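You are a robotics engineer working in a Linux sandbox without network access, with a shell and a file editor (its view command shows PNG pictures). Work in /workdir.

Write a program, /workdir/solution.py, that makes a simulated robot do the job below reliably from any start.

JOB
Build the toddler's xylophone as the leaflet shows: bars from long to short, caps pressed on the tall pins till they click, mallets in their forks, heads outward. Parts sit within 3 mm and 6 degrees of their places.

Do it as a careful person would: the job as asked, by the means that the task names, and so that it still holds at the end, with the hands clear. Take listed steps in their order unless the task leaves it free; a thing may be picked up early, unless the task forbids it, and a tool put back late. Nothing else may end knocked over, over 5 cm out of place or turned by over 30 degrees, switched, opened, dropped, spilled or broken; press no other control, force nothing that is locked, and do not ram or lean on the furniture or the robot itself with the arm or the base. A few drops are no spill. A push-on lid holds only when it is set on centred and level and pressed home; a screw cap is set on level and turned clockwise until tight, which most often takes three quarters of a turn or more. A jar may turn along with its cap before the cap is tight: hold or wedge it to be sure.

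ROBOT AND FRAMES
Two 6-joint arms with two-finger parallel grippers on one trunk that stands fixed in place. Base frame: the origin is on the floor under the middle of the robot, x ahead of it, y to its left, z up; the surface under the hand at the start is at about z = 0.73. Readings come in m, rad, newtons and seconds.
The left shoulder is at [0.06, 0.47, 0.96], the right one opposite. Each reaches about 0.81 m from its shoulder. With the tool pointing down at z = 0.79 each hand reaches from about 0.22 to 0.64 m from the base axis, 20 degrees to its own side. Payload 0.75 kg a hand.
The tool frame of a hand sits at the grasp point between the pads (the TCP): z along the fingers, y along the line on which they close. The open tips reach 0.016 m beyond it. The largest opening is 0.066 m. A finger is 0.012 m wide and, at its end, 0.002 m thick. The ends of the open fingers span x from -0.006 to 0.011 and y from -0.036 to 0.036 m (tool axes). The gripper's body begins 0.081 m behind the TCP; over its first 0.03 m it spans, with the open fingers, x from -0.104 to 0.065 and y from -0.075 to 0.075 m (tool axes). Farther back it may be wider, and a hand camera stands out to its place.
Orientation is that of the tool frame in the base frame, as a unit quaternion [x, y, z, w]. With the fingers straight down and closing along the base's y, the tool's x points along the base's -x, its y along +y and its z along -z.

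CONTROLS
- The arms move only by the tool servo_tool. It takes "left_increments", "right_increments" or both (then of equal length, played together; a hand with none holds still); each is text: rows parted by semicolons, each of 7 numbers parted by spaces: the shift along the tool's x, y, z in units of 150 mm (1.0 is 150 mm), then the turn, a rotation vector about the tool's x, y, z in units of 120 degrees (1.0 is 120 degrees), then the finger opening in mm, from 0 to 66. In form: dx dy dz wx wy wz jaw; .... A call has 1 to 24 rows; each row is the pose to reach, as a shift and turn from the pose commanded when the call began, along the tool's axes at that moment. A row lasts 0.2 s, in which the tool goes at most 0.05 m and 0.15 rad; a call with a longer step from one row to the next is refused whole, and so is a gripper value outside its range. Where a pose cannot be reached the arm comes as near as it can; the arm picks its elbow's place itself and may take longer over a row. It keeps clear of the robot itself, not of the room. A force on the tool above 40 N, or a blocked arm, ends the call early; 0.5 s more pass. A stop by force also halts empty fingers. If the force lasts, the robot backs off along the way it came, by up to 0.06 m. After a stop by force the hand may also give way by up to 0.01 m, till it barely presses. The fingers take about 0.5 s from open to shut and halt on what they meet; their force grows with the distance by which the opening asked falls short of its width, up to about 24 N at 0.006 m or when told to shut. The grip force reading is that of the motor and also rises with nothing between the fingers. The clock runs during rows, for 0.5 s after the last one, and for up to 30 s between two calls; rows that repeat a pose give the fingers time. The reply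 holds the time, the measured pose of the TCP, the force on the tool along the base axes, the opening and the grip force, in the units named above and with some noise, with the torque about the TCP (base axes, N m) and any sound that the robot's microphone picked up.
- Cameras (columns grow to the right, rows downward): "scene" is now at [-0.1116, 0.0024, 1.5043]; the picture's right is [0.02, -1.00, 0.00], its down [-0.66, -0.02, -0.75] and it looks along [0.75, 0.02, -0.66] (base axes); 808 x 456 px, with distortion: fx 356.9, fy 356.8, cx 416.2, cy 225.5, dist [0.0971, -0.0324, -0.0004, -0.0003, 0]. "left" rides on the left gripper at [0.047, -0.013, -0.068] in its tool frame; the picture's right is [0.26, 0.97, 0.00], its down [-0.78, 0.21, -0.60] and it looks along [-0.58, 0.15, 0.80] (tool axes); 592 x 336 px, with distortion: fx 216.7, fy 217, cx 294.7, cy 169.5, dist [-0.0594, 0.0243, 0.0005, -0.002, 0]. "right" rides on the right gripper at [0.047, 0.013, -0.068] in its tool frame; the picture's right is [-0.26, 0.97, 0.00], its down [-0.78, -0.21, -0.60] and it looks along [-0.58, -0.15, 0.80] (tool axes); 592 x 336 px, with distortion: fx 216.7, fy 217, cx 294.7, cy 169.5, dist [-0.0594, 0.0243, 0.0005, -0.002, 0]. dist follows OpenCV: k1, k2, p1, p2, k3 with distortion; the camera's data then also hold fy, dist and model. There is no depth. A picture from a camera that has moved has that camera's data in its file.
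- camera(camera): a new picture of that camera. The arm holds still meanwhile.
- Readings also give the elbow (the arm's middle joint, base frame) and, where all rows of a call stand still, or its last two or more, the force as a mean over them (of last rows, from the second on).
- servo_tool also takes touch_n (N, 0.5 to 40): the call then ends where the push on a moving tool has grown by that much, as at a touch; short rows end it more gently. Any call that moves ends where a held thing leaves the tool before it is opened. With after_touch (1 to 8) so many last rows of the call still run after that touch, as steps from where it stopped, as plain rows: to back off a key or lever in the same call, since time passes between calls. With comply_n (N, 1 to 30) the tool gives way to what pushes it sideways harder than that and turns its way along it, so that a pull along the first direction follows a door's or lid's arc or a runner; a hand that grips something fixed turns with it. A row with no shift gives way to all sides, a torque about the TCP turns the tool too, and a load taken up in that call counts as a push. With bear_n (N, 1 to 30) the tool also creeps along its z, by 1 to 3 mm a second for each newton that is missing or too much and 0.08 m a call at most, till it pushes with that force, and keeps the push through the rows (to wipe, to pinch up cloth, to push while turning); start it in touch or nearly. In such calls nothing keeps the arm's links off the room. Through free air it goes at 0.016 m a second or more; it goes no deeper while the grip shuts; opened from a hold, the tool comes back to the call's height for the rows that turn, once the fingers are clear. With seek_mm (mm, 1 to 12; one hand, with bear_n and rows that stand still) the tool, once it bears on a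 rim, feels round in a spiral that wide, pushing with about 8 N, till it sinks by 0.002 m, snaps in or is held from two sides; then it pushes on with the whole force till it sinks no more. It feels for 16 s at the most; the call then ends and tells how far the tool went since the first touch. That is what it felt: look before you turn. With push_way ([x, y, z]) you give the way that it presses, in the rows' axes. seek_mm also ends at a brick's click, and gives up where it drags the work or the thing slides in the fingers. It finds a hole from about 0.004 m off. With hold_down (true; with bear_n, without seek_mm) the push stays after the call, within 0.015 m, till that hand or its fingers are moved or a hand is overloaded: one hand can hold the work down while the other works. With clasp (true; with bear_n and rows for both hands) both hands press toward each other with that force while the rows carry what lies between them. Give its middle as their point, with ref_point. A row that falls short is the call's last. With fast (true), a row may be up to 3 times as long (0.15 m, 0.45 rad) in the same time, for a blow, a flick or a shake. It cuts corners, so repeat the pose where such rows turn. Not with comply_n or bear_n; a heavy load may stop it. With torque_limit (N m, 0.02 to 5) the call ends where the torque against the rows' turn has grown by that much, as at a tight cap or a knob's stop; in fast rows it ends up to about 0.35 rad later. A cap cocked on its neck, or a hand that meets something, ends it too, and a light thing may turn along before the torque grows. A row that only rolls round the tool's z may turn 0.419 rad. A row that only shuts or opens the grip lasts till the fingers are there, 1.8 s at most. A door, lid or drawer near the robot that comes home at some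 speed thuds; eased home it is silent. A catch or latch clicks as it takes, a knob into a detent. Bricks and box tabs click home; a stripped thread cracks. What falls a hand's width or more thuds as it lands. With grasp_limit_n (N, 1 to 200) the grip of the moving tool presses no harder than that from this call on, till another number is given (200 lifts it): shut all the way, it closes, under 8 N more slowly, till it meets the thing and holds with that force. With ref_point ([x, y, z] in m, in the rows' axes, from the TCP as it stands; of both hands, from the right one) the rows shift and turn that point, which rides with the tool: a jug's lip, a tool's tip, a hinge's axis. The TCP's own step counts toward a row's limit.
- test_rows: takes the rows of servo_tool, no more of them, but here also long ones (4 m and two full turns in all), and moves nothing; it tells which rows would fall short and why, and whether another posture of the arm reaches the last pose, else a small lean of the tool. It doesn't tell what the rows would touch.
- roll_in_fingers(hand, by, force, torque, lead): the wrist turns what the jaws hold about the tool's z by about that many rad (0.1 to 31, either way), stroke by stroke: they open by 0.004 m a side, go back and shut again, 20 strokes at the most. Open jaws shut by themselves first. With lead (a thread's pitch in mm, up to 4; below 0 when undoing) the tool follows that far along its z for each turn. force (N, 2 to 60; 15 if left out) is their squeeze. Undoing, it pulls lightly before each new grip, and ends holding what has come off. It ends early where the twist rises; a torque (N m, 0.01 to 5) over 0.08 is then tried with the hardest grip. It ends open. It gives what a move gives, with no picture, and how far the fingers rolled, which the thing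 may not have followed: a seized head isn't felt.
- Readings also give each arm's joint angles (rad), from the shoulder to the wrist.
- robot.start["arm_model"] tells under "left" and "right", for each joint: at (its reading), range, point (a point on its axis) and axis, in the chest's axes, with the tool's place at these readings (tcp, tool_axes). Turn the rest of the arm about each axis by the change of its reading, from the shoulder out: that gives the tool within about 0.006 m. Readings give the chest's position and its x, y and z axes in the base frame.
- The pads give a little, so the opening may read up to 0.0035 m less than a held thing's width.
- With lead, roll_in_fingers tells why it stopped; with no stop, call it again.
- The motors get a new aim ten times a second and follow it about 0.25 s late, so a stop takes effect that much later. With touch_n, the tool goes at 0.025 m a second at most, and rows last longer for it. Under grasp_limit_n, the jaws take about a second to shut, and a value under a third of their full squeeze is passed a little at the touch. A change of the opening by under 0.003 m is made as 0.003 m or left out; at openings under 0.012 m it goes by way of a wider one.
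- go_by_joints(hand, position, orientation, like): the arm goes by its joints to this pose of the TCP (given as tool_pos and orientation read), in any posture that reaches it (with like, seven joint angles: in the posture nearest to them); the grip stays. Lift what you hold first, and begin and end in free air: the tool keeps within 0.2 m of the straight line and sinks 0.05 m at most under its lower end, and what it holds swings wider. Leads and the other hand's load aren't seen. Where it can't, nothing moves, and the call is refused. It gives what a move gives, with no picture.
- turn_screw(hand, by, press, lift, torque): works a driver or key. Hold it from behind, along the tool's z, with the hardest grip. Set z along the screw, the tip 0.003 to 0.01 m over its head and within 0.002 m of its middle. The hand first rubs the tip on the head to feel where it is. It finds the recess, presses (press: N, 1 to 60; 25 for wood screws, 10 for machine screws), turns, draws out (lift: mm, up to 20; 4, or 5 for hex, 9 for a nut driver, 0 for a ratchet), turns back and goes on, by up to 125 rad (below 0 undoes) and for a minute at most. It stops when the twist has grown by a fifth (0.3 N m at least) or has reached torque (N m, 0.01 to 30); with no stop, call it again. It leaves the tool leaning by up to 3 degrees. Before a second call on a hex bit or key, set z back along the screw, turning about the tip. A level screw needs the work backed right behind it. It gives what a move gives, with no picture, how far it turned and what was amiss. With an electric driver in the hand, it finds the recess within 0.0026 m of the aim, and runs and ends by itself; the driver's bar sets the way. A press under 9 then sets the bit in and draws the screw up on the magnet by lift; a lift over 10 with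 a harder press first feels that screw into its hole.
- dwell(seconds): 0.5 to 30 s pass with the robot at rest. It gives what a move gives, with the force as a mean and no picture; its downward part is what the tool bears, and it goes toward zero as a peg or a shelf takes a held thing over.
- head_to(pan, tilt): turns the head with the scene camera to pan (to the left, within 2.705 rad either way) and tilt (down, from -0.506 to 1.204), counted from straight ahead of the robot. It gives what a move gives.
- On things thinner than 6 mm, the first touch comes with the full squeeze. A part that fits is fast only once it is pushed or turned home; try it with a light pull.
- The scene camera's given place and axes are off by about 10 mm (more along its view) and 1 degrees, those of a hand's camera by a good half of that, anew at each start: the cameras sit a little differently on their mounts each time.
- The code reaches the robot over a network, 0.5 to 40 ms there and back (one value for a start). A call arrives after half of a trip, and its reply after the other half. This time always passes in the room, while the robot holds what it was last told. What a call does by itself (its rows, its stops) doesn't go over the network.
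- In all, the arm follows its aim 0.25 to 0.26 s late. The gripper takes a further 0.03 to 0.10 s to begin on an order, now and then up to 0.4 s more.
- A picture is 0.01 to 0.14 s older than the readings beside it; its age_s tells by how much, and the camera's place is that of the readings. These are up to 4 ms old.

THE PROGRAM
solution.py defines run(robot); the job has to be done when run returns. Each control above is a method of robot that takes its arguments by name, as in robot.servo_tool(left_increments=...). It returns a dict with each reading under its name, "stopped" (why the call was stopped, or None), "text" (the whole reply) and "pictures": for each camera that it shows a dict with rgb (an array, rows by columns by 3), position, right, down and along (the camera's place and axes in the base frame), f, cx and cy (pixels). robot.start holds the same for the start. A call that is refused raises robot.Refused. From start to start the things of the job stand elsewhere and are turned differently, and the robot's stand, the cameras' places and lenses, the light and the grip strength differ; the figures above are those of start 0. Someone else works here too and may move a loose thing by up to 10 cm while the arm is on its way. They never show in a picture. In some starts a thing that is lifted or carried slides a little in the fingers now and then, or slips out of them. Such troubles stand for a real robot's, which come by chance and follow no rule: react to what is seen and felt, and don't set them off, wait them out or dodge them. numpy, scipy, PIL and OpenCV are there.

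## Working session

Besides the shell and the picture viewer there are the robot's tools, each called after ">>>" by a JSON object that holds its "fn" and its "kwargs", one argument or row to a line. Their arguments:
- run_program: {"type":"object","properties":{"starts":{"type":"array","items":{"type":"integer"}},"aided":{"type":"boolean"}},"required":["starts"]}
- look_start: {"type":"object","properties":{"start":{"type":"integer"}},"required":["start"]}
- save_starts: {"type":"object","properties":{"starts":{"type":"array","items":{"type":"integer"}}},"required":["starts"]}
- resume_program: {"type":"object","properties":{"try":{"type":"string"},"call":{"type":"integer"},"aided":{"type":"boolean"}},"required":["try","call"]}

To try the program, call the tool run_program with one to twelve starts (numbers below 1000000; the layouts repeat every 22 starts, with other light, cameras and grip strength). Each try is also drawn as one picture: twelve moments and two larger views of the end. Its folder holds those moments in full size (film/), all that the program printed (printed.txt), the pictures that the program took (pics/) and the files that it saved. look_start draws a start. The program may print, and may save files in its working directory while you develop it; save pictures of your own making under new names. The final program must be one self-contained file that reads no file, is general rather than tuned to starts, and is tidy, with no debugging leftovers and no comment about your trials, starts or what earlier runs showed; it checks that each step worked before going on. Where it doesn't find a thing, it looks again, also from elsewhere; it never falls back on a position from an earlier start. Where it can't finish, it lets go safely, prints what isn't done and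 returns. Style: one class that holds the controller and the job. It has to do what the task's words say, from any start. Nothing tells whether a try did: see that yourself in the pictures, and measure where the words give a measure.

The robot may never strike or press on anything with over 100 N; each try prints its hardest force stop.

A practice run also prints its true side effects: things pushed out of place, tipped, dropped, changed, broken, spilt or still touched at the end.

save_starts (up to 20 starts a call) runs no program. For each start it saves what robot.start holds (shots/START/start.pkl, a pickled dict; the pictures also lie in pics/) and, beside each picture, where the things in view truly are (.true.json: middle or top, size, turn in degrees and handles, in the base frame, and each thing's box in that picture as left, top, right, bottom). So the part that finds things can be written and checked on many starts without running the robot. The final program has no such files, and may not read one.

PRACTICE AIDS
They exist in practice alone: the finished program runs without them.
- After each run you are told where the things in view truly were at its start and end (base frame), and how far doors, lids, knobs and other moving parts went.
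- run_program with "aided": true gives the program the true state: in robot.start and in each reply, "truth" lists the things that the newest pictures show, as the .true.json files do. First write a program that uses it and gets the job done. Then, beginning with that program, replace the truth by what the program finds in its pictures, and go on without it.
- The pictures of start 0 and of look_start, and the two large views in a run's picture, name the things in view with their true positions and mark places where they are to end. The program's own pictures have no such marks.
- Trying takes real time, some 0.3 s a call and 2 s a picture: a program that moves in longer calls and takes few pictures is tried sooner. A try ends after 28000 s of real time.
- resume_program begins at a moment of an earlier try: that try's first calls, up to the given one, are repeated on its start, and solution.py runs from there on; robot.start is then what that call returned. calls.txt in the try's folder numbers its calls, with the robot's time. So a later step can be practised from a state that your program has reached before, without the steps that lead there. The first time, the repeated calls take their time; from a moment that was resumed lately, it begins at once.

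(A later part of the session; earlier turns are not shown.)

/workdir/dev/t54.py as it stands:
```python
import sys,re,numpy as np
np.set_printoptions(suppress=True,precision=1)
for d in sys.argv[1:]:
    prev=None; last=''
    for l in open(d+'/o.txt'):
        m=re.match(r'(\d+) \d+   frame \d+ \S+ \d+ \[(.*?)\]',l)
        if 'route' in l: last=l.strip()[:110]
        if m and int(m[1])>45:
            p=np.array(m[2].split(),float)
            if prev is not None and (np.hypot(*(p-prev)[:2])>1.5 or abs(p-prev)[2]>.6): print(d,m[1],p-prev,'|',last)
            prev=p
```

>>> {"fn": "run_program", "kwargs": {
  "starts": [140,141,142,143,144,145,146,147,148,149]
}}

```text
start 140: the program ran to its end; ended at 1052 s after 639 calls; force stops 0; side effects: none; picture: runs/045_start140/film.png
truly, at the start (base frame, m): xylophone frame middle [0.521, -0.035, 0.766], turned -90.0 degrees; red tone bar middle [0.652, -0.388, 0.744], turned -99.0 degrees; orange tone bar middle [0.595, 0.2, 0.744], turned -93.0 degrees; yellow tone bar middle [0.422, 0.343, 0.744], turned -7.0 degrees; green tone bar middle [0.371, -0.304, 0.742], turned 11.0 degrees; teal tone bar middle [0.57, -0.255, 0.744], turned -82.0 degrees; blue tone bar middle [0.562, 0.412, 0.744], turned -33.0 degrees; purple tone bar middle [0.589, -0.506, 0.743], turned -133.0 degrees; pink tone bar middle [0.595, 0.256, 0.744], turned -91.0 degrees; xylophone mallet middle [0.676, 0.062, 0.755], turned 90.0 degrees; xylophone mallet middle [0.675, -0.133, 0.755], turned -90.0 degrees; pin cap middle [0.681, 0.388, 0.746], turned 80.0 degrees; pin cap middle [0.494, -0.398, 0.746], turned -94.0 degrees; pin cap middle [0.696, 0.209, 0.746], turned 37.0 degrees; pin cap middle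 [0.462, -0.355, 0.746], turned 145.0 degrees; pin cap middle [0.674, 0.35, 0.746], turned -61.0 degrees
truly, at the end (base frame, m): xylophone frame middle [0.521, -0.035, 0.766], turned -90.0 degrees; red tone bar middle [0.55, 0.118, 0.778], turned 90.0 degrees; orange tone bar middle [0.549, 0.074, 0.778], turned -90.0 degrees; yellow tone bar middle [0.549, 0.031, 0.778], turned 90.0 degrees; green tone bar middle [0.549, -0.014, 0.778], turned -90.0 degrees; teal tone bar middle [0.551, -0.057, 0.778], turned -91.0 degrees; blue tone bar middle [0.55, -0.102, 0.778], turned 89.0 degrees; purple tone bar middle [0.55, -0.146, 0.778], turned -90.0 degrees; pink tone bar middle [0.55, -0.19, 0.778], turned -90.0 degrees; xylophone mallet middle [0.442, 0.064, 0.769], turned 90.0 degrees; xylophone mallet middle [0.442, -0.133, 0.769], turned -90.0 degrees; pin cap middle [0.594, 0.119, 0.792], turned -89.0 degrees; pin cap middle [0.582, -0.145, 0.792], turned -52.0 degrees; pin cap middle [0.588, -0.013, 0.792], turned 38.0 degrees; pin cap middle [0.584, -0.101, 0.792], turned 170.0 degrees; pin cap middle [0.591, 0.075, 0.792], turned -134.0 degrees
undone 0

start 141: the program ran to its end; ended at 1083 s after 645 calls; force stops 0; side effects: none; picture: runs/045_start141/film.png
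truly, at the start (base frame, m): xylophone frame middle [0.521, 0.015, 0.766], turned -90.0 degrees; red tone bar middle [0.445, -0.366, 0.744], turned 136.0 degrees; orange tone bar middle [0.595, 0.25, 0.744], turned -93.0 degrees; yellow tone bar middle [0.672, 0.446, 0.744], turned 68.0 degrees; green tone bar middle [0.595, -0.332, 0.744], turned -91.0 degrees; teal tone bar middle [0.595, -0.22, 0.744], turned -88.0 degrees; blue tone bar middle [0.427, 0.357, 0.744], turned -3.0 degrees; purple tone bar middle [0.602, -0.412, 0.744], turned -107.0 degrees; pink tone bar middle [0.542, 0.348, 0.744], turned 38.0 degrees; xylophone mallet middle [0.676, 0.113, 0.755], turned 90.0 degrees; xylophone mallet middle [0.676, -0.083, 0.755], turned -90.0 degrees; pin cap middle [0.386, 0.271, 0.746], turned -8.0 degrees; pin cap middle [0.706, -0.23, 0.746], turned 170.0 degrees; pin cap middle [0.68, 0.341, 0.746], turned 0.0 degrees; pin cap middle [0.697, -0.265, 0.746], turned -98.0 degrees; pin cap middle [0.575, 0.462, 0.746], turned 30.0 degrees
truly, at the end (base frame, m): xylophone frame middle [0.522, 0.015, 0.766], turned -90.0 degrees; red tone bar middle [0.55, 0.168, 0.778], turned -90.0 degrees; orange tone bar middle [0.551, 0.124, 0.778], turned -90.0 degrees; yellow tone bar middle [0.55, 0.081, 0.778], turned 90.0 degrees; green tone bar middle [0.55, 0.036, 0.778], turned -90.0 degrees; teal tone bar middle [0.551, -0.008, 0.778], turned -90.0 degrees; blue tone bar middle [0.551, -0.052, 0.778], turned 90.0 degrees; purple tone bar middle [0.551, -0.096, 0.778], turned -90.0 degrees; pink tone bar middle [0.55, -0.14, 0.778], turned 90.0 degrees; xylophone mallet middle [0.443, 0.112, 0.769], turned 90.0 degrees; xylophone mallet middle [0.443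, -0.084, 0.769], turned -90.0 degrees; pin cap middle [0.588, 0.037, 0.792], turned -112.0 degrees; pin cap middle [0.584, -0.051, 0.792], turned -132.0 degrees; pin cap middle [0.59, 0.081, 0.792], turned 14.0 degrees; pin cap middle [0.583, -0.095, 0.792], turned -125.0 degrees; pin cap middle [0.594, 0.169, 0.792], turned -60.0 degrees
undone 0

start 142: the program ran to its end; ended at 1271 s after 720 calls; force stops 0; side effects: none; picture: runs/045_start142/film.png
truly, at the start (base frame, m): xylophone frame middle [0.521, -0.035, 0.766], turned -90.0 degrees; red tone bar middle [0.595, -0.326, 0.744], turned -88.0 degrees; orange tone bar middle [0.381, 0.247, 0.744], turned 8.0 degrees; yellow tone bar middle [0.62, 0.382, 0.744], turned -69.0 degrees; green tone bar middle [0.373, -0.244, 0.742], turned 9.0 degrees; teal tone bar middle [0.414, -0.391, 0.744], turned 55.0 degrees; blue tone bar middle [0.595, 0.256, 0.744], turned 101.0 degrees; purple tone bar middle [0.546, -0.509, 0.741], turned 80.0 degrees; pink tone bar middle [0.49, 0.402, 0.744], turned -179.0 degrees; xylophone mallet middle [0.676, 0.062, 0.755], turned 90.0 degrees; xylophone mallet middle [0.675, -0.133, 0.755], turned -90.0 degrees; pin cap middle [0.369, 0.149, 0.737], turned -96.0 degrees; pin cap middle [0.707, -0.29, 0.746], turned 35.0 degrees; pin cap middle [0.382, 0.101, 0.746], turned 94.0 degrees; pin cap middle [0.496, -0.402, 0.746], turned -169.0 degrees; pin cap middle [0.734, 0.253, 0.737], turned -72.0 degrees
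truly, at the end (base frame, m): xylophone frame middle [0.521, -0.035, 0.766], turned -90.0 degrees; red tone bar middle [0.55, 0.118, 0.778], turned 90.0 degrees; orange tone bar middle [0.55, 0.074, 0.778], turned 90.0 degrees; yellow tone bar middle [0.549, 0.03, 0.778], turned -90.0 degrees; green tone bar middle [0.55, -0.014, 0.778], turned 91.0 degrees; teal tone bar middle [0.55, -0.058, 0.778], turned -90.0 degrees; blue tone bar middle [0.55, -0.102, 0.778], turned -90.0 degrees; purple tone bar middle [0.55, -0.146, 0.778], turned 90.0 degrees; pink tone bar middle [0.549, -0.19, 0.778], turned 90.0 degrees; xylophone mallet middle [0.442, 0.063, 0.769], turned 90.0 degrees; xylophone mallet middle [0.441, -0.134, 0.769], turned -90.0 degrees; pin cap middle [0.589, 0.031, 0.792], turned 12.0 degrees; pin cap middle [0.586, -0.057, 0.792], turned 21.0 degrees; pin cap middle [0.588, -0.013, 0.792], turned 82.0 degrees; pin cap middle [0.582, -0.145, 0.792], turned -170.0 degrees; pin cap middle [0.591, 0.075, 0.792], turned -131.0 degrees
undone 0

start 143: the program ran to its end; ended at 1153 s after 688 calls; force stops 0; side effects: none; picture: runs/045_start143/film.png
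truly, at the start (base frame, m): xylophone frame middle [0.521, 0.015, 0.766], turned -90.0 degrees; red tone bar middle [0.595, -0.276, 0.744], turned -88.0 degrees; orange tone bar middle [0.595, 0.25, 0.744], turned -93.0 degrees; yellow tone bar middle [0.563, 0.448, 0.744], turned -90.0 degrees; green tone bar middle [0.593, -0.44, 0.744], turned -89.0 degrees; teal tone bar middle [0.595, -0.22, 0.744], turned -88.0 degrees; blue tone bar middle [0.595, 0.362, 0.744], turned -93.0 degrees; purple tone bar middle [0.451, -0.383, 0.744], turned 45.0 degrees; pink tone bar middle [0.595, 0.306, 0.744], turned -91.0 degrees; xylophone mallet middle [0.676, 0.113, 0.755], turned 90.0 degrees; xylophone mallet middle [0.676, -0.083, 0.755], turned -90.0 degrees; pin cap middle [0.444, 0.334, 0.746], turned 162.0 degrees; pin cap middle [0.338, -0.369, 0.738], turned 114.0 degrees; pin cap middle [0.471, 0.403, 0.746], turned 8.0 degrees; pin cap middle [0.562, -0.392, 0.746], turned -19.0 degrees; pin cap middle [0.468, 0.285, 0.746], turned 81.0 degrees
truly, at the end (base frame, m): xylophone frame middle [0.521, 0.015, 0.766], turned -90.0 degrees; red tone bar middle [0.549, 0.168, 0.778], turned 89.0 degrees; orange tone bar middle [0.548, 0.125, 0.778], turned -91.0 degrees; yellow tone bar middle [0.548, 0.082, 0.778], turned 90.0 degrees; green tone bar middle [0.55, 0.036, 0.778], turned -91.0 degrees; teal tone bar middle [0.549, -0.008, 0.778], turned -90.0 degrees; blue tone bar middle [0.55, -0.052, 0.778], turned -90.0 degrees; purple tone bar middle [0.55, -0.096, 0.778], turned -90.0 degrees; pink tone bar middle [0.55, -0.14, 0.778], turned -90.0 degrees; xylophone mallet middle [0.442, 0.113, 0.769], turned 90.0 degrees; xylophone mallet middle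 [0.441, -0.083, 0.769], turned -90.0 degrees; pin cap middle [0.591, 0.125, 0.792], turned -150.0 degrees; pin cap middle [0.583, -0.051, 0.792], turned 63.0 degrees; pin cap middle [0.594, 0.169, 0.792], turned 148.0 degrees; pin cap middle [0.581, -0.139, 0.792], turned -123.0 degrees; pin cap middle [0.589, 0.081, 0.792], turned 38.0 degrees
undone 0

start 144: the program ran to its end; ended at 1117 s after 696 calls; force stops 0; side effects: none; picture: runs/045_start144/film.png
truly, at the start (base frame, m): xylophone frame middle [0.521, -0.035, 0.766], turned -90.0 degrees; red tone bar middle [0.595, -0.326, 0.744], turned -88.0 degrees; orange tone bar middle [0.595, 0.2, 0.744], turned -93.0 degrees; yellow tone bar middle [0.539, 0.374, 0.744], turned 178.0 degrees; green tone bar middle [0.441, -0.434, 0.744], turned -174.0 degrees; teal tone bar middle [0.595, -0.27, 0.744], turned -88.0 degrees; blue tone bar middle [0.711, 0.319, 0.744], turned 17.0 degrees; purple tone bar middle [0.561, -0.496, 0.744], turned -171.0 degrees; pink tone bar middle [0.618, 0.291, 0.744], turned -12.0 degrees; xylophone mallet middle [0.676, 0.063, 0.755], turned 90.0 degrees; xylophone mallet middle [0.676, -0.133, 0.755], turned -90.0 degrees; pin cap middle [0.347, 0.031, 0.737], turned 55.0 degrees; pin cap middle [0.709, -0.362, 0.746], turned 4.0 degrees; pin cap middle [0.49, 0.214, 0.746], turned -155.0 degrees; pin cap middle [0.626, -0.479, 0.746], turned -161.0 degrees; pin cap middle [0.389, 0.0, 0.746], turned 91.0 degrees
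truly, at the end (base frame, m): xylophone frame middle [0.521, -0.035, 0.766], turned -90.0 degrees; red tone bar middle [0.55, 0.118, 0.778], turned -91.0 degrees; orange tone bar middle [0.55, 0.074, 0.778], turned -90.0 degrees; yellow tone bar middle [0.549, 0.031, 0.778], turned 90.0 degrees; green tone bar middle [0.549, -0.014, 0.778], turned -90.0 degrees; teal tone bar middle [0.55, -0.057, 0.778], turned -91.0 degrees; blue tone bar middle [0.55, -0.102, 0.778], turned 90.0 degrees; purple tone bar middle [0.55, -0.146, 0.778], turned -90.0 degrees; pink tone bar middle [0.55, -0.189, 0.778], turned 90.0 degrees; xylophone mallet middle [0.441, 0.062, 0.769], turned 90.0 degrees; xylophone mallet middle [0.441, -0.134, 0.769], turned -90.0 degrees; pin cap middle [0.589, 0.031, 0.792], turned -19.0 degrees; pin cap middle [0.582, -0.145, 0.792], turned 5.0 degrees; pin cap middle [0.591, 0.075, 0.792], turned 179.0 degrees; pin cap middle [0.581, -0.189, 0.792], turned -44.0 degrees; pin cap middle [0.588, -0.013, 0.792], turned -35.0 degrees
undone 0

start 145: the program ran to its end; ended at 1782 s after 1054 calls; force stops 0; side effects: none; picture: runs/045_start145/film.png
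truly, at the start (base frame, m): xylophone frame middle [0.521, -0.035, 0.766], turned -90.0 degrees; red tone bar middle [0.401, -0.393, 0.744], turned -93.0 degrees; orange tone bar middle [0.679, 0.211, 0.744], turned -90.0 degrees; yellow tone bar middle [0.58, 0.401, 0.744], turned -132.0 degrees; green tone bar middle [0.595, -0.382, 0.744], turned -91.0 degrees; teal tone bar middle [0.566, -0.27, 0.744], turned -100.0 degrees; blue tone bar middle [0.441, 0.379, 0.744], turned 105.0 degrees; purple tone bar middle [0.595, -0.512, 0.735], turned -90.0 degrees; pink tone bar middle [0.595, 0.256, 0.744], turned -91.0 degrees; xylophone mallet middle [0.676, 0.063, 0.755], turned 90.0 degrees; xylophone mallet middle [0.676, -0.133, 0.755], turned -90.0 degrees; pin cap middle [0.369, 0.167, 0.737], turned -55.0 degrees; pin cap middle [0.418, -0.351, 0.746], turned -47.0 degrees; pin cap middle [0.368, -0.274, 0.737], turned 32.0 degrees; pin cap middle [0.401, 0.005, 0.746], turned -31.0 degrees; pin cap middle [0.468, -0.329, 0.746], turned 74.0 degrees
truly, at the end (base frame, m): xylophone frame middle [0.497, -0.007, 0.766], turned -88.0 degrees; red tone bar middle [0.521, 0.148, 0.778], turned 93.0 degrees; orange tone bar middle [0.521, 0.103, 0.778], turned 92.0 degrees; yellow tone bar middle [0.523, 0.06, 0.778], turned -88.0 degrees; green tone bar middle [0.526, 0.015, 0.778], turned -88.0 degrees; teal tone bar middle [0.528, -0.029, 0.778], turned -88.0 degrees; blue tone bar middle [0.529, -0.073, 0.778], turned -88.0 degrees; purple tone bar middle [0.531, -0.117, 0.778], turned 92.0 degrees; pink tone bar middle [0.531, -0.161, 0.778], turned -88.0 degrees; xylophone mallet middle [0.415, 0.087, 0.769], turned 92.0 degrees; xylophone mallet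 middle [0.421, -0.106, 0.769], turned -88.0 degrees; pin cap middle [0.563, 0.105, 0.792], turned -116.0 degrees; pin cap middle [0.562, -0.115, 0.792], turned 17.0 degrees; pin cap middle [0.564, 0.149, 0.792], turned 19.0 degrees; pin cap middle [0.563, -0.027, 0.792], turned -85.0 degrees; pin cap middle [0.563, 0.017, 0.792], turned 2.0 degrees
undone 0

start 146: the program ran to its end; ended at 1677 s after 964 calls; force stops 0; side effects: none; picture: runs/045_start146/film.png
truly, at the start (base frame, m): xylophone frame middle [0.521, -0.035, 0.766], turned -90.0 degrees; red tone bar middle [0.439, -0.448, 0.744], turned -23.0 degrees; orange tone bar middle [0.496, 0.24, 0.744], turned -173.0 degrees; yellow tone bar middle [0.366, 0.187, 0.742], turned 153.0 degrees; green tone bar middle [0.564, -0.379, 0.744], turned 174.0 degrees; teal tone bar middle [0.595, -0.27, 0.744], turned -88.0 degrees; blue tone bar middle [0.592, 0.226, 0.744], turned -148.0 degrees; purple tone bar middle [0.672, -0.469, 0.744], turned -179.0 degrees; pink tone bar middle [0.742, 0.254, 0.735], turned -175.0 degrees; xylophone mallet middle [0.676, 0.062, 0.755], turned 90.0 degrees; xylophone mallet middle [0.675, -0.133, 0.755], turned -90.0 degrees; pin cap middle [0.469, 0.376, 0.746], turned 60.0 degrees; pin cap middle [0.469, -0.304, 0.746], turned -57.0 degrees; pin cap middle [0.697, 0.352, 0.746], turned 169.0 degrees; pin cap middle [0.52, -0.31, 0.746], turned -37.0 degrees; pin cap middle [0.431, 0.293, 0.746], turned 158.0 degrees
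truly, at the end (base frame, m): xylophone frame middle [0.518, 0.062, 0.766], turned -96.0 degrees; red tone bar middle [0.562, 0.211, 0.778], turned -96.0 degrees; orange tone bar middle [0.558, 0.168, 0.778], turned -96.0 degrees; yellow tone bar middle [0.553, 0.125, 0.778], turned -96.0 degrees; green tone bar middle [0.548, 0.081, 0.778], turned 83.0 degrees; teal tone bar middle [0.544, 0.036, 0.778], turned 83.0 degrees; blue tone bar middle [0.538, -0.007, 0.778], turned -97.0 degrees; purple tone bar middle [0.533, -0.05, 0.778], turned -96.0 degrees; pink tone bar middle [0.529, -0.095, 0.778], turned -97.0 degrees; xylophone mallet middle [0.68, 0.064, 0.755], turned 91.0 degrees; xylophone mallet middle [0.45, 0.166, 0.769], turned 84.0 degrees; pin cap middle [0.607, 0.207, 0.792], turned -23.0 degrees; pin cap middle [0.573, -0.011, 0.792], turned 19.0 degrees; pin cap middle [0.6, 0.163, 0.792], turned -168.0 degrees; pin cap middle [0.566, -0.054, 0.792], turned 97.0 degrees; pin cap middle [0.593, 0.12, 0.792], turned -117.0 degrees
undone 1

start 147: the program ran to its end; ended at 1455 s after 849 calls; force stops 0; side effects: none; picture: runs/045_start147/film.png
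truly, at the start (base frame, m): xylophone frame middle [0.521, 0.015, 0.766], turned -90.0 degrees; red tone bar middle [0.595, -0.276, 0.744], turned -88.0 degrees; orange tone bar middle [0.595, 0.25, 0.744], turned -93.0 degrees; yellow tone bar middle [0.648, 0.445, 0.744], turned 57.0 degrees; green tone bar middle [0.595, -0.332, 0.744], turned -91.0 degrees; teal tone bar middle [0.595, -0.22, 0.744], turned -88.0 degrees; blue tone bar middle [0.729, 0.351, 0.743], turned -94.0 degrees; purple tone bar middle [0.517, -0.444, 0.744], turned -88.0 degrees; pink tone bar middle [0.517, 0.382, 0.744], turned 25.0 degrees; xylophone mallet middle [0.676, 0.112, 0.755], turned 90.0 degrees; xylophone mallet middle [0.676, -0.083, 0.755], turned -90.0 degrees; pin cap middle [0.683, 0.289, 0.746], turned 61.0 degrees; pin cap middle [0.604, -0.472, 0.737], turned 59.0 degrees; pin cap middle [0.709, 0.255, 0.746], turned -172.0 degrees; pin cap middle [0.719, -0.269, 0.746], turned -12.0 degrees; pin cap middle [0.384, 0.091, 0.746], turned -73.0 degrees
truly, at the end (base frame, m): xylophone frame middle [0.521, 0.016, 0.766], turned -90.0 degrees; red tone bar middle [0.551, 0.17, 0.778], turned -91.0 degrees; orange tone bar middle [0.551, 0.126, 0.778], turned -89.0 degrees; yellow tone bar middle [0.551, 0.081, 0.778], turned -90.0 degrees; green tone bar middle [0.55, 0.037, 0.778], turned -90.0 degrees; teal tone bar middle [0.549, -0.007, 0.778], turned 90.0 degrees; blue tone bar middle [0.549, -0.051, 0.778], turned -91.0 degrees; purple tone bar middle [0.549, -0.095, 0.778], turned 90.0 degrees; pink tone bar middle [0.55, -0.138, 0.778], turned -91.0 degrees; xylophone mallet middle [0.443, 0.114, 0.769], turned 89.0 degrees; xylophone mallet middle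 [0.441, -0.082, 0.769], turned -91.0 degrees; pin cap middle [0.593, 0.126, 0.792], turned 91.0 degrees; pin cap middle [0.58, -0.138, 0.792], turned 17.0 degrees; pin cap middle [0.59, 0.082, 0.792], turned -162.0 degrees; pin cap middle [0.583, -0.05, 0.792], turned 23.0 degrees; pin cap middle [0.588, 0.038, 0.792], turned 103.0 degrees
undone 0

start 148: the program ran to its end; ended at 1111 s after 662 calls; force stops 0; side effects: none; picture: runs/045_start148/film.png
truly, at the start (base frame, m): xylophone frame middle [0.521, 0.015, 0.766], turned -90.0 degrees; red tone bar middle [0.478, -0.386, 0.744], turned 178.0 degrees; orange tone bar middle [0.595, 0.25, 0.744], turned -93.0 degrees; yellow tone bar middle [0.6, 0.462, 0.744], turned -167.0 degrees; green tone bar middle [0.679, -0.378, 0.744], turned -99.0 degrees; teal tone bar middle [0.551, -0.275, 0.744], turned 11.0 degrees; blue tone bar middle [0.678, 0.407, 0.744], turned -173.0 degrees; purple tone bar middle [0.539, -0.428, 0.744], turned -177.0 degrees; pink tone bar middle [0.454, 0.444, 0.744], turned -112.0 degrees; xylophone mallet middle [0.676, 0.112, 0.755], turned 90.0 degrees; xylophone mallet middle [0.676, -0.083, 0.755], turned -90.0 degrees; pin cap middle [0.588, 0.294, 0.746], turned 60.0 degrees; pin cap middle [0.383, -0.275, 0.746], turned 159.0 degrees; pin cap middle [0.366, 0.05, 0.737], turned 159.0 degrees; pin cap middle [0.367, -0.198, 0.737], turned -167.0 degrees; pin cap middle [0.682, 0.307, 0.746], turned 1.0 degrees
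truly, at the end (base frame, m): xylophone frame middle [0.521, 0.015, 0.766], turned -90.0 degrees; red tone bar middle [0.549, 0.168, 0.778], turned -90.0 degrees; orange tone bar middle [0.55, 0.124, 0.778], turned -90.0 degrees; yellow tone bar middle [0.549, 0.081, 0.778], turned -90.0 degrees; green tone bar middle [0.549, 0.037, 0.778], turned 90.0 degrees; teal tone bar middle [0.549, -0.008, 0.778], turned -90.0 degrees; blue tone bar middle [0.551, -0.052, 0.778], turned -90.0 degrees; purple tone bar middle [0.551, -0.096, 0.778], turned 90.0 degrees; pink tone bar middle [0.55, -0.14, 0.778], turned -90.0 degrees; xylophone mallet middle [0.442, 0.113, 0.769], turned 90.0 degrees; xylophone mallet middle [0.441, -0.084, 0.769], turned -90.0 degrees; pin cap middle [0.591, 0.125, 0.792], turned 29.0 degrees; pin cap middle [0.582, -0.095, 0.792], turned -127.0 degrees; pin cap middle [0.588, 0.037, 0.792], turned 87.0 degrees; pin cap middle [0.586, -0.007, 0.792], turned -104.0 degrees; pin cap middle [0.594, 0.169, 0.792], turned -1.0 degrees
undone 0

start 149: the program ran to its end; ended at 1949 s after 1136 calls; force stops 0; side effects: none; picture: runs/045_start149/film.png
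truly, at the start (base frame, m): xylophone frame middle [0.521, -0.035, 0.766], turned -90.0 degrees; red tone bar middle [0.646, -0.512, 0.743], turned -171.0 degrees; orange tone bar middle [0.595, 0.2, 0.744], turned -93.0 degrees; yellow tone bar middle [0.651, 0.401, 0.744], turned 91.0 degrees; green tone bar middle [0.535, -0.39, 0.744], turned -89.0 degrees; teal tone bar middle [0.595, -0.27, 0.744], turned -88.0 degrees; blue tone bar middle [0.595, 0.312, 0.744], turned -93.0 degrees; purple tone bar middle [0.531, -0.457, 0.744], turned -108.0 degrees; pink tone bar middle [0.595, 0.256, 0.744], turned -91.0 degrees; xylophone mallet middle [0.676, 0.063, 0.755], turned 90.0 degrees; xylophone mallet middle [0.676, -0.133, 0.755], turned -90.0 degrees; pin cap middle [0.436, 0.281, 0.746], turned 28.0 degrees; pin cap middle [0.616, -0.312, 0.746], turned 36.0 degrees; pin cap middle [0.441, 0.358, 0.746], turned -11.0 degrees; pin cap middle [0.411, -0.282, 0.746], turned 46.0 degrees; pin cap middle [0.489, 0.34, 0.746], turned -27.0 degrees
truly, at the end (base frame, m): xylophone frame middle [0.515, -0.044, 0.766], turned -92.0 degrees; red tone bar middle [0.548, 0.11, 0.778], turned -92.0 degrees; orange tone bar middle [0.546, 0.066, 0.778], turned -92.0 degrees; yellow tone bar middle [0.545, 0.022, 0.778], turned 88.0 degrees; green tone bar middle [0.544, -0.023, 0.778], turned -91.0 degrees; teal tone bar middle [0.544, -0.068, 0.778], turned -92.0 degrees; blue tone bar middle [0.542, -0.11, 0.778], turned -91.0 degrees; purple tone bar middle [0.54, -0.156, 0.778], turned -92.0 degrees; pink tone bar middle [0.539, -0.2, 0.778], turned -92.0 degrees; xylophone mallet middle [0.439, 0.057, 0.769], turned 88.0 degrees; xylophone mallet middle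 [0.432, -0.139, 0.769], turned -92.0 degrees; pin cap middle [0.585, 0.02, 0.792], turned 54.0 degrees; pin cap middle [0.572, -0.156, 0.792], turned 67.0 degrees; pin cap middle [0.592, 0.108, 0.792], turned 50.0 degrees; pin cap middle [0.579, -0.068, 0.792], turned 71.0 degrees; pin cap middle [0.588, 0.064, 0.792], turned -90.0 degrees
undone 0
```

```bash
cd /workdir; for d in runs/045*; do echo "== $d $(grep -c ' DONE' $d/o.txt) drops $(grep -c DROP $d/o.txt) setbacks $(grep -c SETBACK $d/o.txt) shoves $(grep -c SHOVE $d/o.txt)"; done; python3 dev/t54.py runs/045_start14[569]
```

```text
== runs/045_start140 18 drops 2 setbacks 3 shoves 0
== runs/045_start141 18 drops 4 setbacks 4 shoves 0
== runs/045_start142 18 drops 6 setbacks 7 shoves 1
== runs/045_start143 18 drops 4 setbacks 4 shoves 0
== runs/045_start144 18 drops 7 setbacks 8 shoves 0
== runs/045_start145 20 drops 5 setbacks 11 shoves 4
== runs/045_start146 18 drops 7 setbacks 36 shoves 4
== runs/045_start147 18 drops 7 setbacks 11 shoves 0
== runs/045_start148 18 drops 4 setbacks 4 shoves 0
== runs/045_start149 23 drops 5 setbacks 11 shoves 5
runs/045_start145 645 [-9.2 12.4  1.2] | 612 1027 route orange bar left rest [ 280.     0.    -3.5   -0.    -0.  -135. ] cost 1.01 [283.3   3.3   7.5] 
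runs/045_start145 660 [-10.7  14.3   1.4] | 612 1027 route orange bar left rest [ 280.     0.    -3.5   -0.    -0.  -135. ] cost 1.01 [283.3   3.3   7.5] 
runs/045_start145 1021 [-1.7 -0.1 -0.1] | 1018 1725 route mallet right final cost 0.00 [ 414.  -119.7   38.3] az 3 tilt 30 xz 0.00 lee 0.29
runs/045_start146 438 [-8.8 97.5 -6.8] | 429 773 route pink bar right final cost 0.23 [ 526.3 -189.7   51.5] az 0 tilt 20 xz 0.34 lee 0.46
runs/045_start149 683 [-3.6 -5.7 -1. ] | 655 1108 route pink bar right rest [ 280.  -260.    -3.5   -0.     0.   180. ] cost 1.01 [ 285.3 -260.     7.1
```

```bash
cd /workdir; awk '$1>45' runs/045_start146/o.txt | grep -h 'SETBACK\|SHOVE\|EXC\|found\|DONE\|FAILED\|DIG\|no route' | cut -c1-170; cat runs/045_start146/printed.txt | tail -20
```

```text
93 174 DONE the red bar
105 196 SETBACK DROP orange bar row 14 of 24 at [-21.  226.2  86.5]
110 203 found orange bar [500.6 214.4   5.8   0.    0.  171.4] 1.00 92
134 242 DONE the orange bar
157 281 DONE the yellow bar
169 305 SETBACK DROP green bar row 14 of 24 at [  25.2 -242.1  102.8]
174 312 found green bar [ 546.4 -341.9    3.7   -0.2    0.1  160.2] 0.93 139
193 337 DONE the green bar
199 344 found teal bar [ 635.8 -356.7    4.8    0.     0.1    2.9] 0.99 75
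199 344 SETBACK the teal bar isn't as it was
211 361 SETBACK DROP teal bar row 9 of 12 at [ 29.7 -23.   80.2]
216 367 found teal bar [552.4 -97.9  36.6   2.5  -0.7  33.9] 1.00 89
240 408 DONE the teal bar
252 432 SETBACK DROP blue bar row 18 of 24 at [-259.4   70.8  194.7]
259 443 found blue bar [280.8  47.7  -4.9  -0.   -0.  165.2] 1.00 146
288 493 DONE the blue bar
311 527 DONE the purple bar
315 536 SHOVE pink bar left [740.1 255.2  -2.7   0.1   0.   95. ] [728.2 286.3  15.9] az 0 tilt 35 xz 0.57 way [  0. 110.   0.] end [740.1 365.2  -3.5   0.    0.   95. ]
332 575 found pink bar [740.1 348.8  -2.2   0.1   0.1  93.3] 1.00 138
334 578 SHOVE pink bar left [740.5 348.2  -2.4   0.1   0.   93.3] [729.8 377.   16.3] az 15 tilt 35 xz 0.57 way [  0. 110.   0.] end [740.5 458.2  -3.5   0.    0.   93.3]
349 612 found pink bar [744.6 437.3  -1.6  -0.2  -0.   95.4] 0.96 132
352 619 SHOVE pink bar left [744.6 437.3  -2.7  -0.2  -0.1  95.4] [732.8 466.   15.8] az 15 tilt 35 xz 0.57 way [-15.  26.   0.] end [729.6 463.3  -3.5   0.    0.   95.4]
367 654 found pink bar [730.4 448.1  -1.6  -0.   -0.   95.3] 0.98 126
397 703 SETBACK DROP pink bar row 11 of 18 at [ -13.4 -146.   117.4]
404 712 found pink bar [ 460.8 -133.3   26.   -33.2  -70.1  111.5] 0.99 121
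407 722 SHOVE pink bar right [ 460.5 -133.3   26.4  -33.1  -69.3  112. ] [ 465.6 -105.4   46.7] az 135 tilt 25 xz 0.42 way [-23.7 -18.4  -0. ] end [ 449.5 -143.7   19.7  
419 752 found pink bar [ 444.1 -144.5   18.9    0.    -0.   163.7] 1.00 129
438 787 SETBACK the frame isn't where it was
440 792 SETBACK the pink bar sits otherwise in the fingers than it did
456 812 DONE the pink bar
472 838 found purple bar [528.8 -58.3  38.4   0.1   0.    6.1] 0.97 117
493 870 DONE the purple bar
502 884 found cap [425.  227.7   7.   -0.   -0.   -0. ] 1.00 42
502 884 SETBACK the cap isn't as it was
524 918 DONE the green bar's cap
566 994 DONE the teal bar's cap
598 1050 DONE the yellow bar's cap
611 1074 SETBACK DROP cap row 4 of 12 at [  55.8 -240.7  102.9]
617 1084 found cap [ 462. -293.    7.   -0.    0.    0.] 1.00 58
643 1128 DONE the blue bar's cap
673 1183 DONE the orange bar's cap
676 1190 SETBACK the cap isn't as it was
679 1196 found cap [ 493.9 -353.5    7.    -0.    -0.    -0. ] 1.00 58
738 1288 DONE the purple bar's cap
762 1324 DONE the red bar's cap
765 1330 SETBACK the cap isn't as it was
808 1400 DONE the pink bar's cap
817 1415 SETBACK no hand can take the mallet there
821 1423 SETBACK no hand can take the mallet there
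825 1431 SETBACK no hand can take the mallet there
828 1435 SETBACK no hand can take the mallet there
832 1443 SETBACK no hand can take the mallet there
841 1467 SETBACK the fingers don't get down round the mallet
848 1482 SETBACK the fingers don't get down round the mallet
858 1506 SETBACK the fingers don't get down round the mallet
888 1570 SETBACK DROP mallet row 6 of 20 at [-125.   -61.7   91.5]
895 1578 found mallet [386.6 -37.9   5.3  -0.6  -3.3 -18.9] 0.93 152
916 1611 DONE the left mallet
918 1614 SETBACK no hand can take the mallet there
921 1617 SETBACK no hand can take the mallet there
924 1621 SETBACK no hand can take the mallet there
928 1629 SETBACK no hand can take the mallet there
931 1633 SETBACK no hand can take the mallet there
935 1641 SETBACK no hand can take the mallet there
938 1645 SETBACK no hand can take the mallet there
941 1648 SETBACK no hand can take the mallet there
944 1652 SETBACK no hand can take the mallet there
947 1655 SETBACK no hand can take the mallet there
950 1659 SETBACK no hand can take the mallet there
953 1662 SETBACK no hand can take the mallet there
956 1666 SETBACK no hand can take the mallet there
959 1669 SETBACK no hand can take the mallet there
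962 1673 SETBACK no hand can take the mallet there
963 1674 FAILED the right mallet
undone 1
```

```bash
cd /workdir && ls src dev | head -80 && wc -l src/*.py && grep -n "hemmed_in\|draw_frame" src/*.py
```

```text
dev:
a1.py
a2.py
a3.py
a4.py
a5.py
a6.py
a7.py
a8.py
a9.py
ba1.pkl
ba1.py
base0.py
cal.pkl
cal.py
calls.py
dev.py
e1.py
e2.py
e3.py
endsheet.py
ev.sh
final.sh
final_038.py
fing.pkl
fing.py
fing2.py
grip.pkl
heldcaps.pkl
main.py
mk.sh
off.py
plot.py
recs.pkl
sheet.py
snap.py
snap.txt
sub.py
t1.py
t10.py
t11.py
t12.py
t13.py
t14.py
t15.py
t16.py
t17.py
t18.py
t19.py
t2.py
t20.py
t21.py
t22.py
t23.py
t24.py
t25.py
t26.py
t27.py
t3.py
t30.py
t31.py
t32.py
t33.py
t34.py
t35.py
t36.py
t37.py
t38.py
t39.py
t4.py
t40.py
t41.py
t42.py
t43.py
t44.py
t45.py
t46.py
t47.py
t48.py
t49.py
   178 src/a_geometry.py
   362 src/b_models.py
   346 src/c_vision.py
   364 src/d_control.py
   227 src/e_survey.py
   192 src/f_plan.py
   355 src/g_job.py
   190 src/h_run.py
  2214 total
src/g_job.py:88:    def hemmed_in(self, part):
src/g_job.py:94:    def draw_frame(self, hand):
src/g_job.py:116:        if self.hemmed_in(part) and len(self.mishaps) > 5:
src/g_job.py:117:            return self.draw_frame(side)
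src/g_job.py:124:            if self.hemmed_in(part) and not (push and push[0] < AWKWARD):
src/g_job.py:125:                return self.draw_frame(side)
```

```bash
cd /workdir && cat src/h_run.py && ls runs/045_start146/s | tail -30 && cat dev/off.py
```

```text
    # ------------------------------------------------------------ the job

    def loose_for(self, place):
        return [part for part in self.parts
                if part.kind == place.kind and part.index in (None, place.index) and part.seat is None]

    def part_for(self, place):
        """The part to go on with. Like parts are dealt out to their places from left to right."""
        like = self.loose_for(place)
        self.search(lambda: any(part.T is not None for part in like))
        known = sorted((part for part in like if part.T is not None), key=lambda part: -part.T[1, 3])
        if not known:
            raise Setback(f"{place.name} can't be found")
        rank = sum(other.kind == place.kind and not other.part and other.seat[1, 3] > place.seat[1, 3]
                   for other in self.places)
        order = [(part.snags > 4, part is not place.meant, not self.on_frame(part.T[:3, 3]), abs(k - rank))
                 for k, part in enumerate(known)]
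        place.meant = known[order.index(min(order))]
        return place.meant

    def capped(self, bar):
        return any(place.kind == "cap" and place.index == bar.index and place.part for place in self.places)

    def buried(self, cap, place):
        """Tells whether a cap is gone from sight, or lies on the plate where the fingers don't get at it."""
        if cap.T is None or not self.on_frame(cap.T[:3, 3]) or cap.T[2, 3] > BAR_SEAT + 5 * MM:
            return cap.T is None
        route = self.way_from(cap, place)[0]
        return not route or route.cost > AWKWARD

    def take_off(self, part, place):
        """Takes a loose part off the frame and sets it on the table."""
        def step(hand):
            if hand:
                return self.deliver(hand, place, aside=True)
            self.search(lambda: part.T is not None, self.last_seen)
            if part.T is None:
                raise Setback(f"the {part.name} can't be found")
            self.pick(part, place)

        self.persist(place.name, step, lambda: part.T is not None and not self.on_frame(part.T[:3, 3]), 10)

    def dig_out(self, cap, place, spot):
        """Lifts off uncapped bars, the nearest first, till a fallen cap can be taken out. Then puts them back."""
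        bars = self.places[:len(BAR_NAMES)]
        while self.buried(cap, place):
            y, span = (spot[1], 1.0) if cap.T is None else (cap.T[1, 3], 0.07)
            gaps = [abs(self.where(bar.part)[1, 3] - y) if bar.done and not self.capped(bar) else np.inf
                    for bar in bars]
            if min(gaps) > span:
                break
            bar = bars[np.argmin(gaps)]
            part, there = bar.part, self.where(bar.part)
            part.T, part.seat, bar.part, bar.done = there, None, None, False
            self.take_off(part, bar)
            self.search(lambda: cap.T is not None, there[:3, 3], all_over=False)
        if cap.T is not None and self.on_frame(cap.T[:3, 3]):
            self.take_off(cap, place)
        for bar in bars:
            if not bar.done:
                self.fill(bar)

    def track_down(self, place):
        """Finds the part that was last lost from sight, and digs it out if it is a cap among the bars."""
        like, spot, self.last_seen = self.loose_for(place), self.last_seen, None
        self.search(lambda: all(part.T is not None for part in like), spot)
        for part in like:
            if part.kind == "cap" and part.snags <= 4 and self.buried(part, place):
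                part.snags += 3
                self.dig_out(part, place, spot)

    def look_closer(self, place):
        """Verifies a place from right above it."""
        hand, T = self.overlook(self.where(place.part)[:3, 3], np.random.uniform(-0.8, 0.8), 0.12)
        self.make_room(hand)
        self.jaw[hand] = 66 * MM
        view = self.look_from(hand, T)
        if not self.sight_frame(view):
            view = self.find_frame(hand)
        return self.verify(view, place)

    def mend(self, place):
        """Takes a second look at a part that doesn't seem to be home, and presses it home or counts it as loose."""
        part, seen = place.part, self.look_closer(place)
        if place.done or (part.kind == "bar" and self.capped(place)):
            return
        if part.kind == "cap" and seen is not None and length((seen - self.where(part))[:2, 3]) < 2.5 * MM:
            return self.press_home(place)
        self.last_seen = self.where(part)[:3, 3]
        part.T, part.seat, place.part = seen, None, None

    def recover(self):
        """Gets the hands off what they may touch, and sees what they still hold."""
        for hand in HANDS:
            self.mishaps.append(self.tool(hand))
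            with suppress(Setback):
                if self.held[hand]:
                    self.held[hand].failures += 1
                    self.check_grip(hand)
                if self.tool(hand)[2, 3] < 0.14:
                    self.rise(hand, 0.03)

    def empty_hands(self):
        """Puts down what the hands hold."""
        for hand in HANDS:
            for _ in range(3):
                if self.held[hand]:
                    self.held[hand].failures = PATIENCE
                    try:
                        self.put_aside(hand, self.any_rest(hand))
                    except Setback:
                        self.recover()
            if self.held[hand]:
                with suppress(Setback):
                    self.let_go(hand)

    def persist(self, name, step, finished, most=30):
        """Takes steps till the work is finished. Each starts from what the last left, told which hand is full."""
        self.mishaps = []
        for _ in range(most):
            try:
                step(next((hand for hand in HANDS if self.held[hand]), None))
            except (Setback, ValueError) as setback:
                print(f"{name}: {setback}")
                self.recover()
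            if finished():
                return
        self.empty_hands()

    def fill(self, place):
        def step(hand):
            if hand:
                self.deliver(hand, place)
            elif place.part:
                self.mend(place)
            elif self.last_seen is not None:
                self.track_down(place)
            else:
                self.pick(self.part_for(place), place)

        self.persist(place.name, step, lambda: place.done or not self.ready(place))

    def ready(self, place):
        return place.kind != "cap" or self.places[place.index].done

    def review(self):
        """Looks the xylophone over, each half with the nearer hand's camera, and closer at what seems amiss."""
        for hand in HANDS:
            self.jaw[hand] = 66 * MM
            view = self.find_frame(hand)
            done = [place for place in self.places if place.done and SIDE[hand] * place.seat[1, 3] > 0]
            for place in done:
                self.verify(view, place)
            for place in done:
                if not place.done:
                    self.look_closer(place)

    def build(self):
        self.persist("the survey", lambda hand: self.survey(), self.known, 3)
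        if not self.known():
            raise Setback("the things can't be found")
        due = []
        for kind in ("bar", "cap", "mallet"):
            due += [place for place in self.places if place.kind == kind]
            for _ in range(3):
                for place in due:
                    if not place.done and self.ready(place):
                        self.fill(place)
                with suppress(Setback):
                    self.review()
                if all(place.done for place in due):
                    break

    def run(self):
        try:
            self.build()
        except (Setback, ValueError) as setback:
            print(f"Giving up: {setback}")
        finally:
            self.empty_hands()
            for hand in HANDS:
                with suppress(Setback):
                    self.park(hand)
        undone = [place.name for place in self.places if not place.done]
        print("Not done: " + ", ".join(undone) if undone else "The xylophone is built.")


def run(robot):
    XylophoneBuilder(robot).run()
setback_438.pkl
setback_441.pkl
setback_503.pkl
setback_613.pkl
setback_677.pkl
setback_766.pkl
setback_818.pkl
setback_822.pkl
setback_826.pkl
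setback_829.pkl
setback_833.pkl
setback_842.pkl
setback_849.pkl
setback_859.pkl
setback_890.pkl
setback_919.pkl
setback_922.pkl
setback_925.pkl
setback_929.pkl
setback_932.pkl
setback_936.pkl
setback_939.pkl
setback_942.pkl
setback_945.pkl
setback_948.pkl
setback_951.pkl
setback_954.pkl
setback_957.pkl
setback_960.pkl
setback_963.pkl
exec(open('/workdir/dev/main.py').read())
exec(open('/workdir/dev/dev.py').read())
import sys,glob,json
sys.path.insert(0,'/workdir/dev'); from sheet import sheet
def replay(run,cls=XylophoneBuilder):
    L=pickle.load(open(run+'/log.pkl','rb')); s=cls(SimpleNamespace(start=L[0][2])); V=[]
    for i,l in enumerate(L):
        if 'left_tool_pos' in l[2]: s.reading=l[2]
        if l[0]=='camera' and l[1]['camera']!='scene':
            s.robot.camera=lambda camera:l[2]; v=s.look(l[1]['camera']); v.n=i+1; V.append(v)
    return s,V
from PIL import Image
def load(run,snap,first=None):
    """Dev restored from a snapshot, and a function that gives the view of call n (my numbering)"""
    L=pickle.load(open(run+'/log.pkl','rb')); snap=os.path.abspath(snap); run=os.path.abspath(run); cwd=os.getcwd(); os.chdir('/tmp')
    s=Dev(SimpleNamespace(start=[x[2] for x in L if 'left_tool_pos' in x[2]][-1])); s.restore(snap); os.chdir(cwd)
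    last=int([l for l in open(run+'/o.txt')][-1].split()[0]); n0=last-len(L)
    cams=[n0+i+1 for i,l in enumerate(L) if l[0]=='camera']
    files=sorted(glob.glob(run+'/pics/*.png'),key=lambda f:int(os.path.basename(f).split('_')[0]))[-len(cams):]
    def view(n):
        l=L[n-n0-1]; f=files[cams.index(n)]; h=l[1]['camera']; assert h in f
        p=json.load(open(f[:-3]+'json')); p['rgb']=np.array(Image.open(f))[...,:3]
        s.reading=[x[2] for x in L[:n-n0] if 'left_tool_pos' in x[2]][-1]; s.robot.camera=lambda camera:{**l[2],'pictures':{h:p}}; s.robot.Refused=ValueError
        v=s.look(h); v.n=n; return v
    s.L=L; s.n0=n0; s.cams=cams
    return s,view
```

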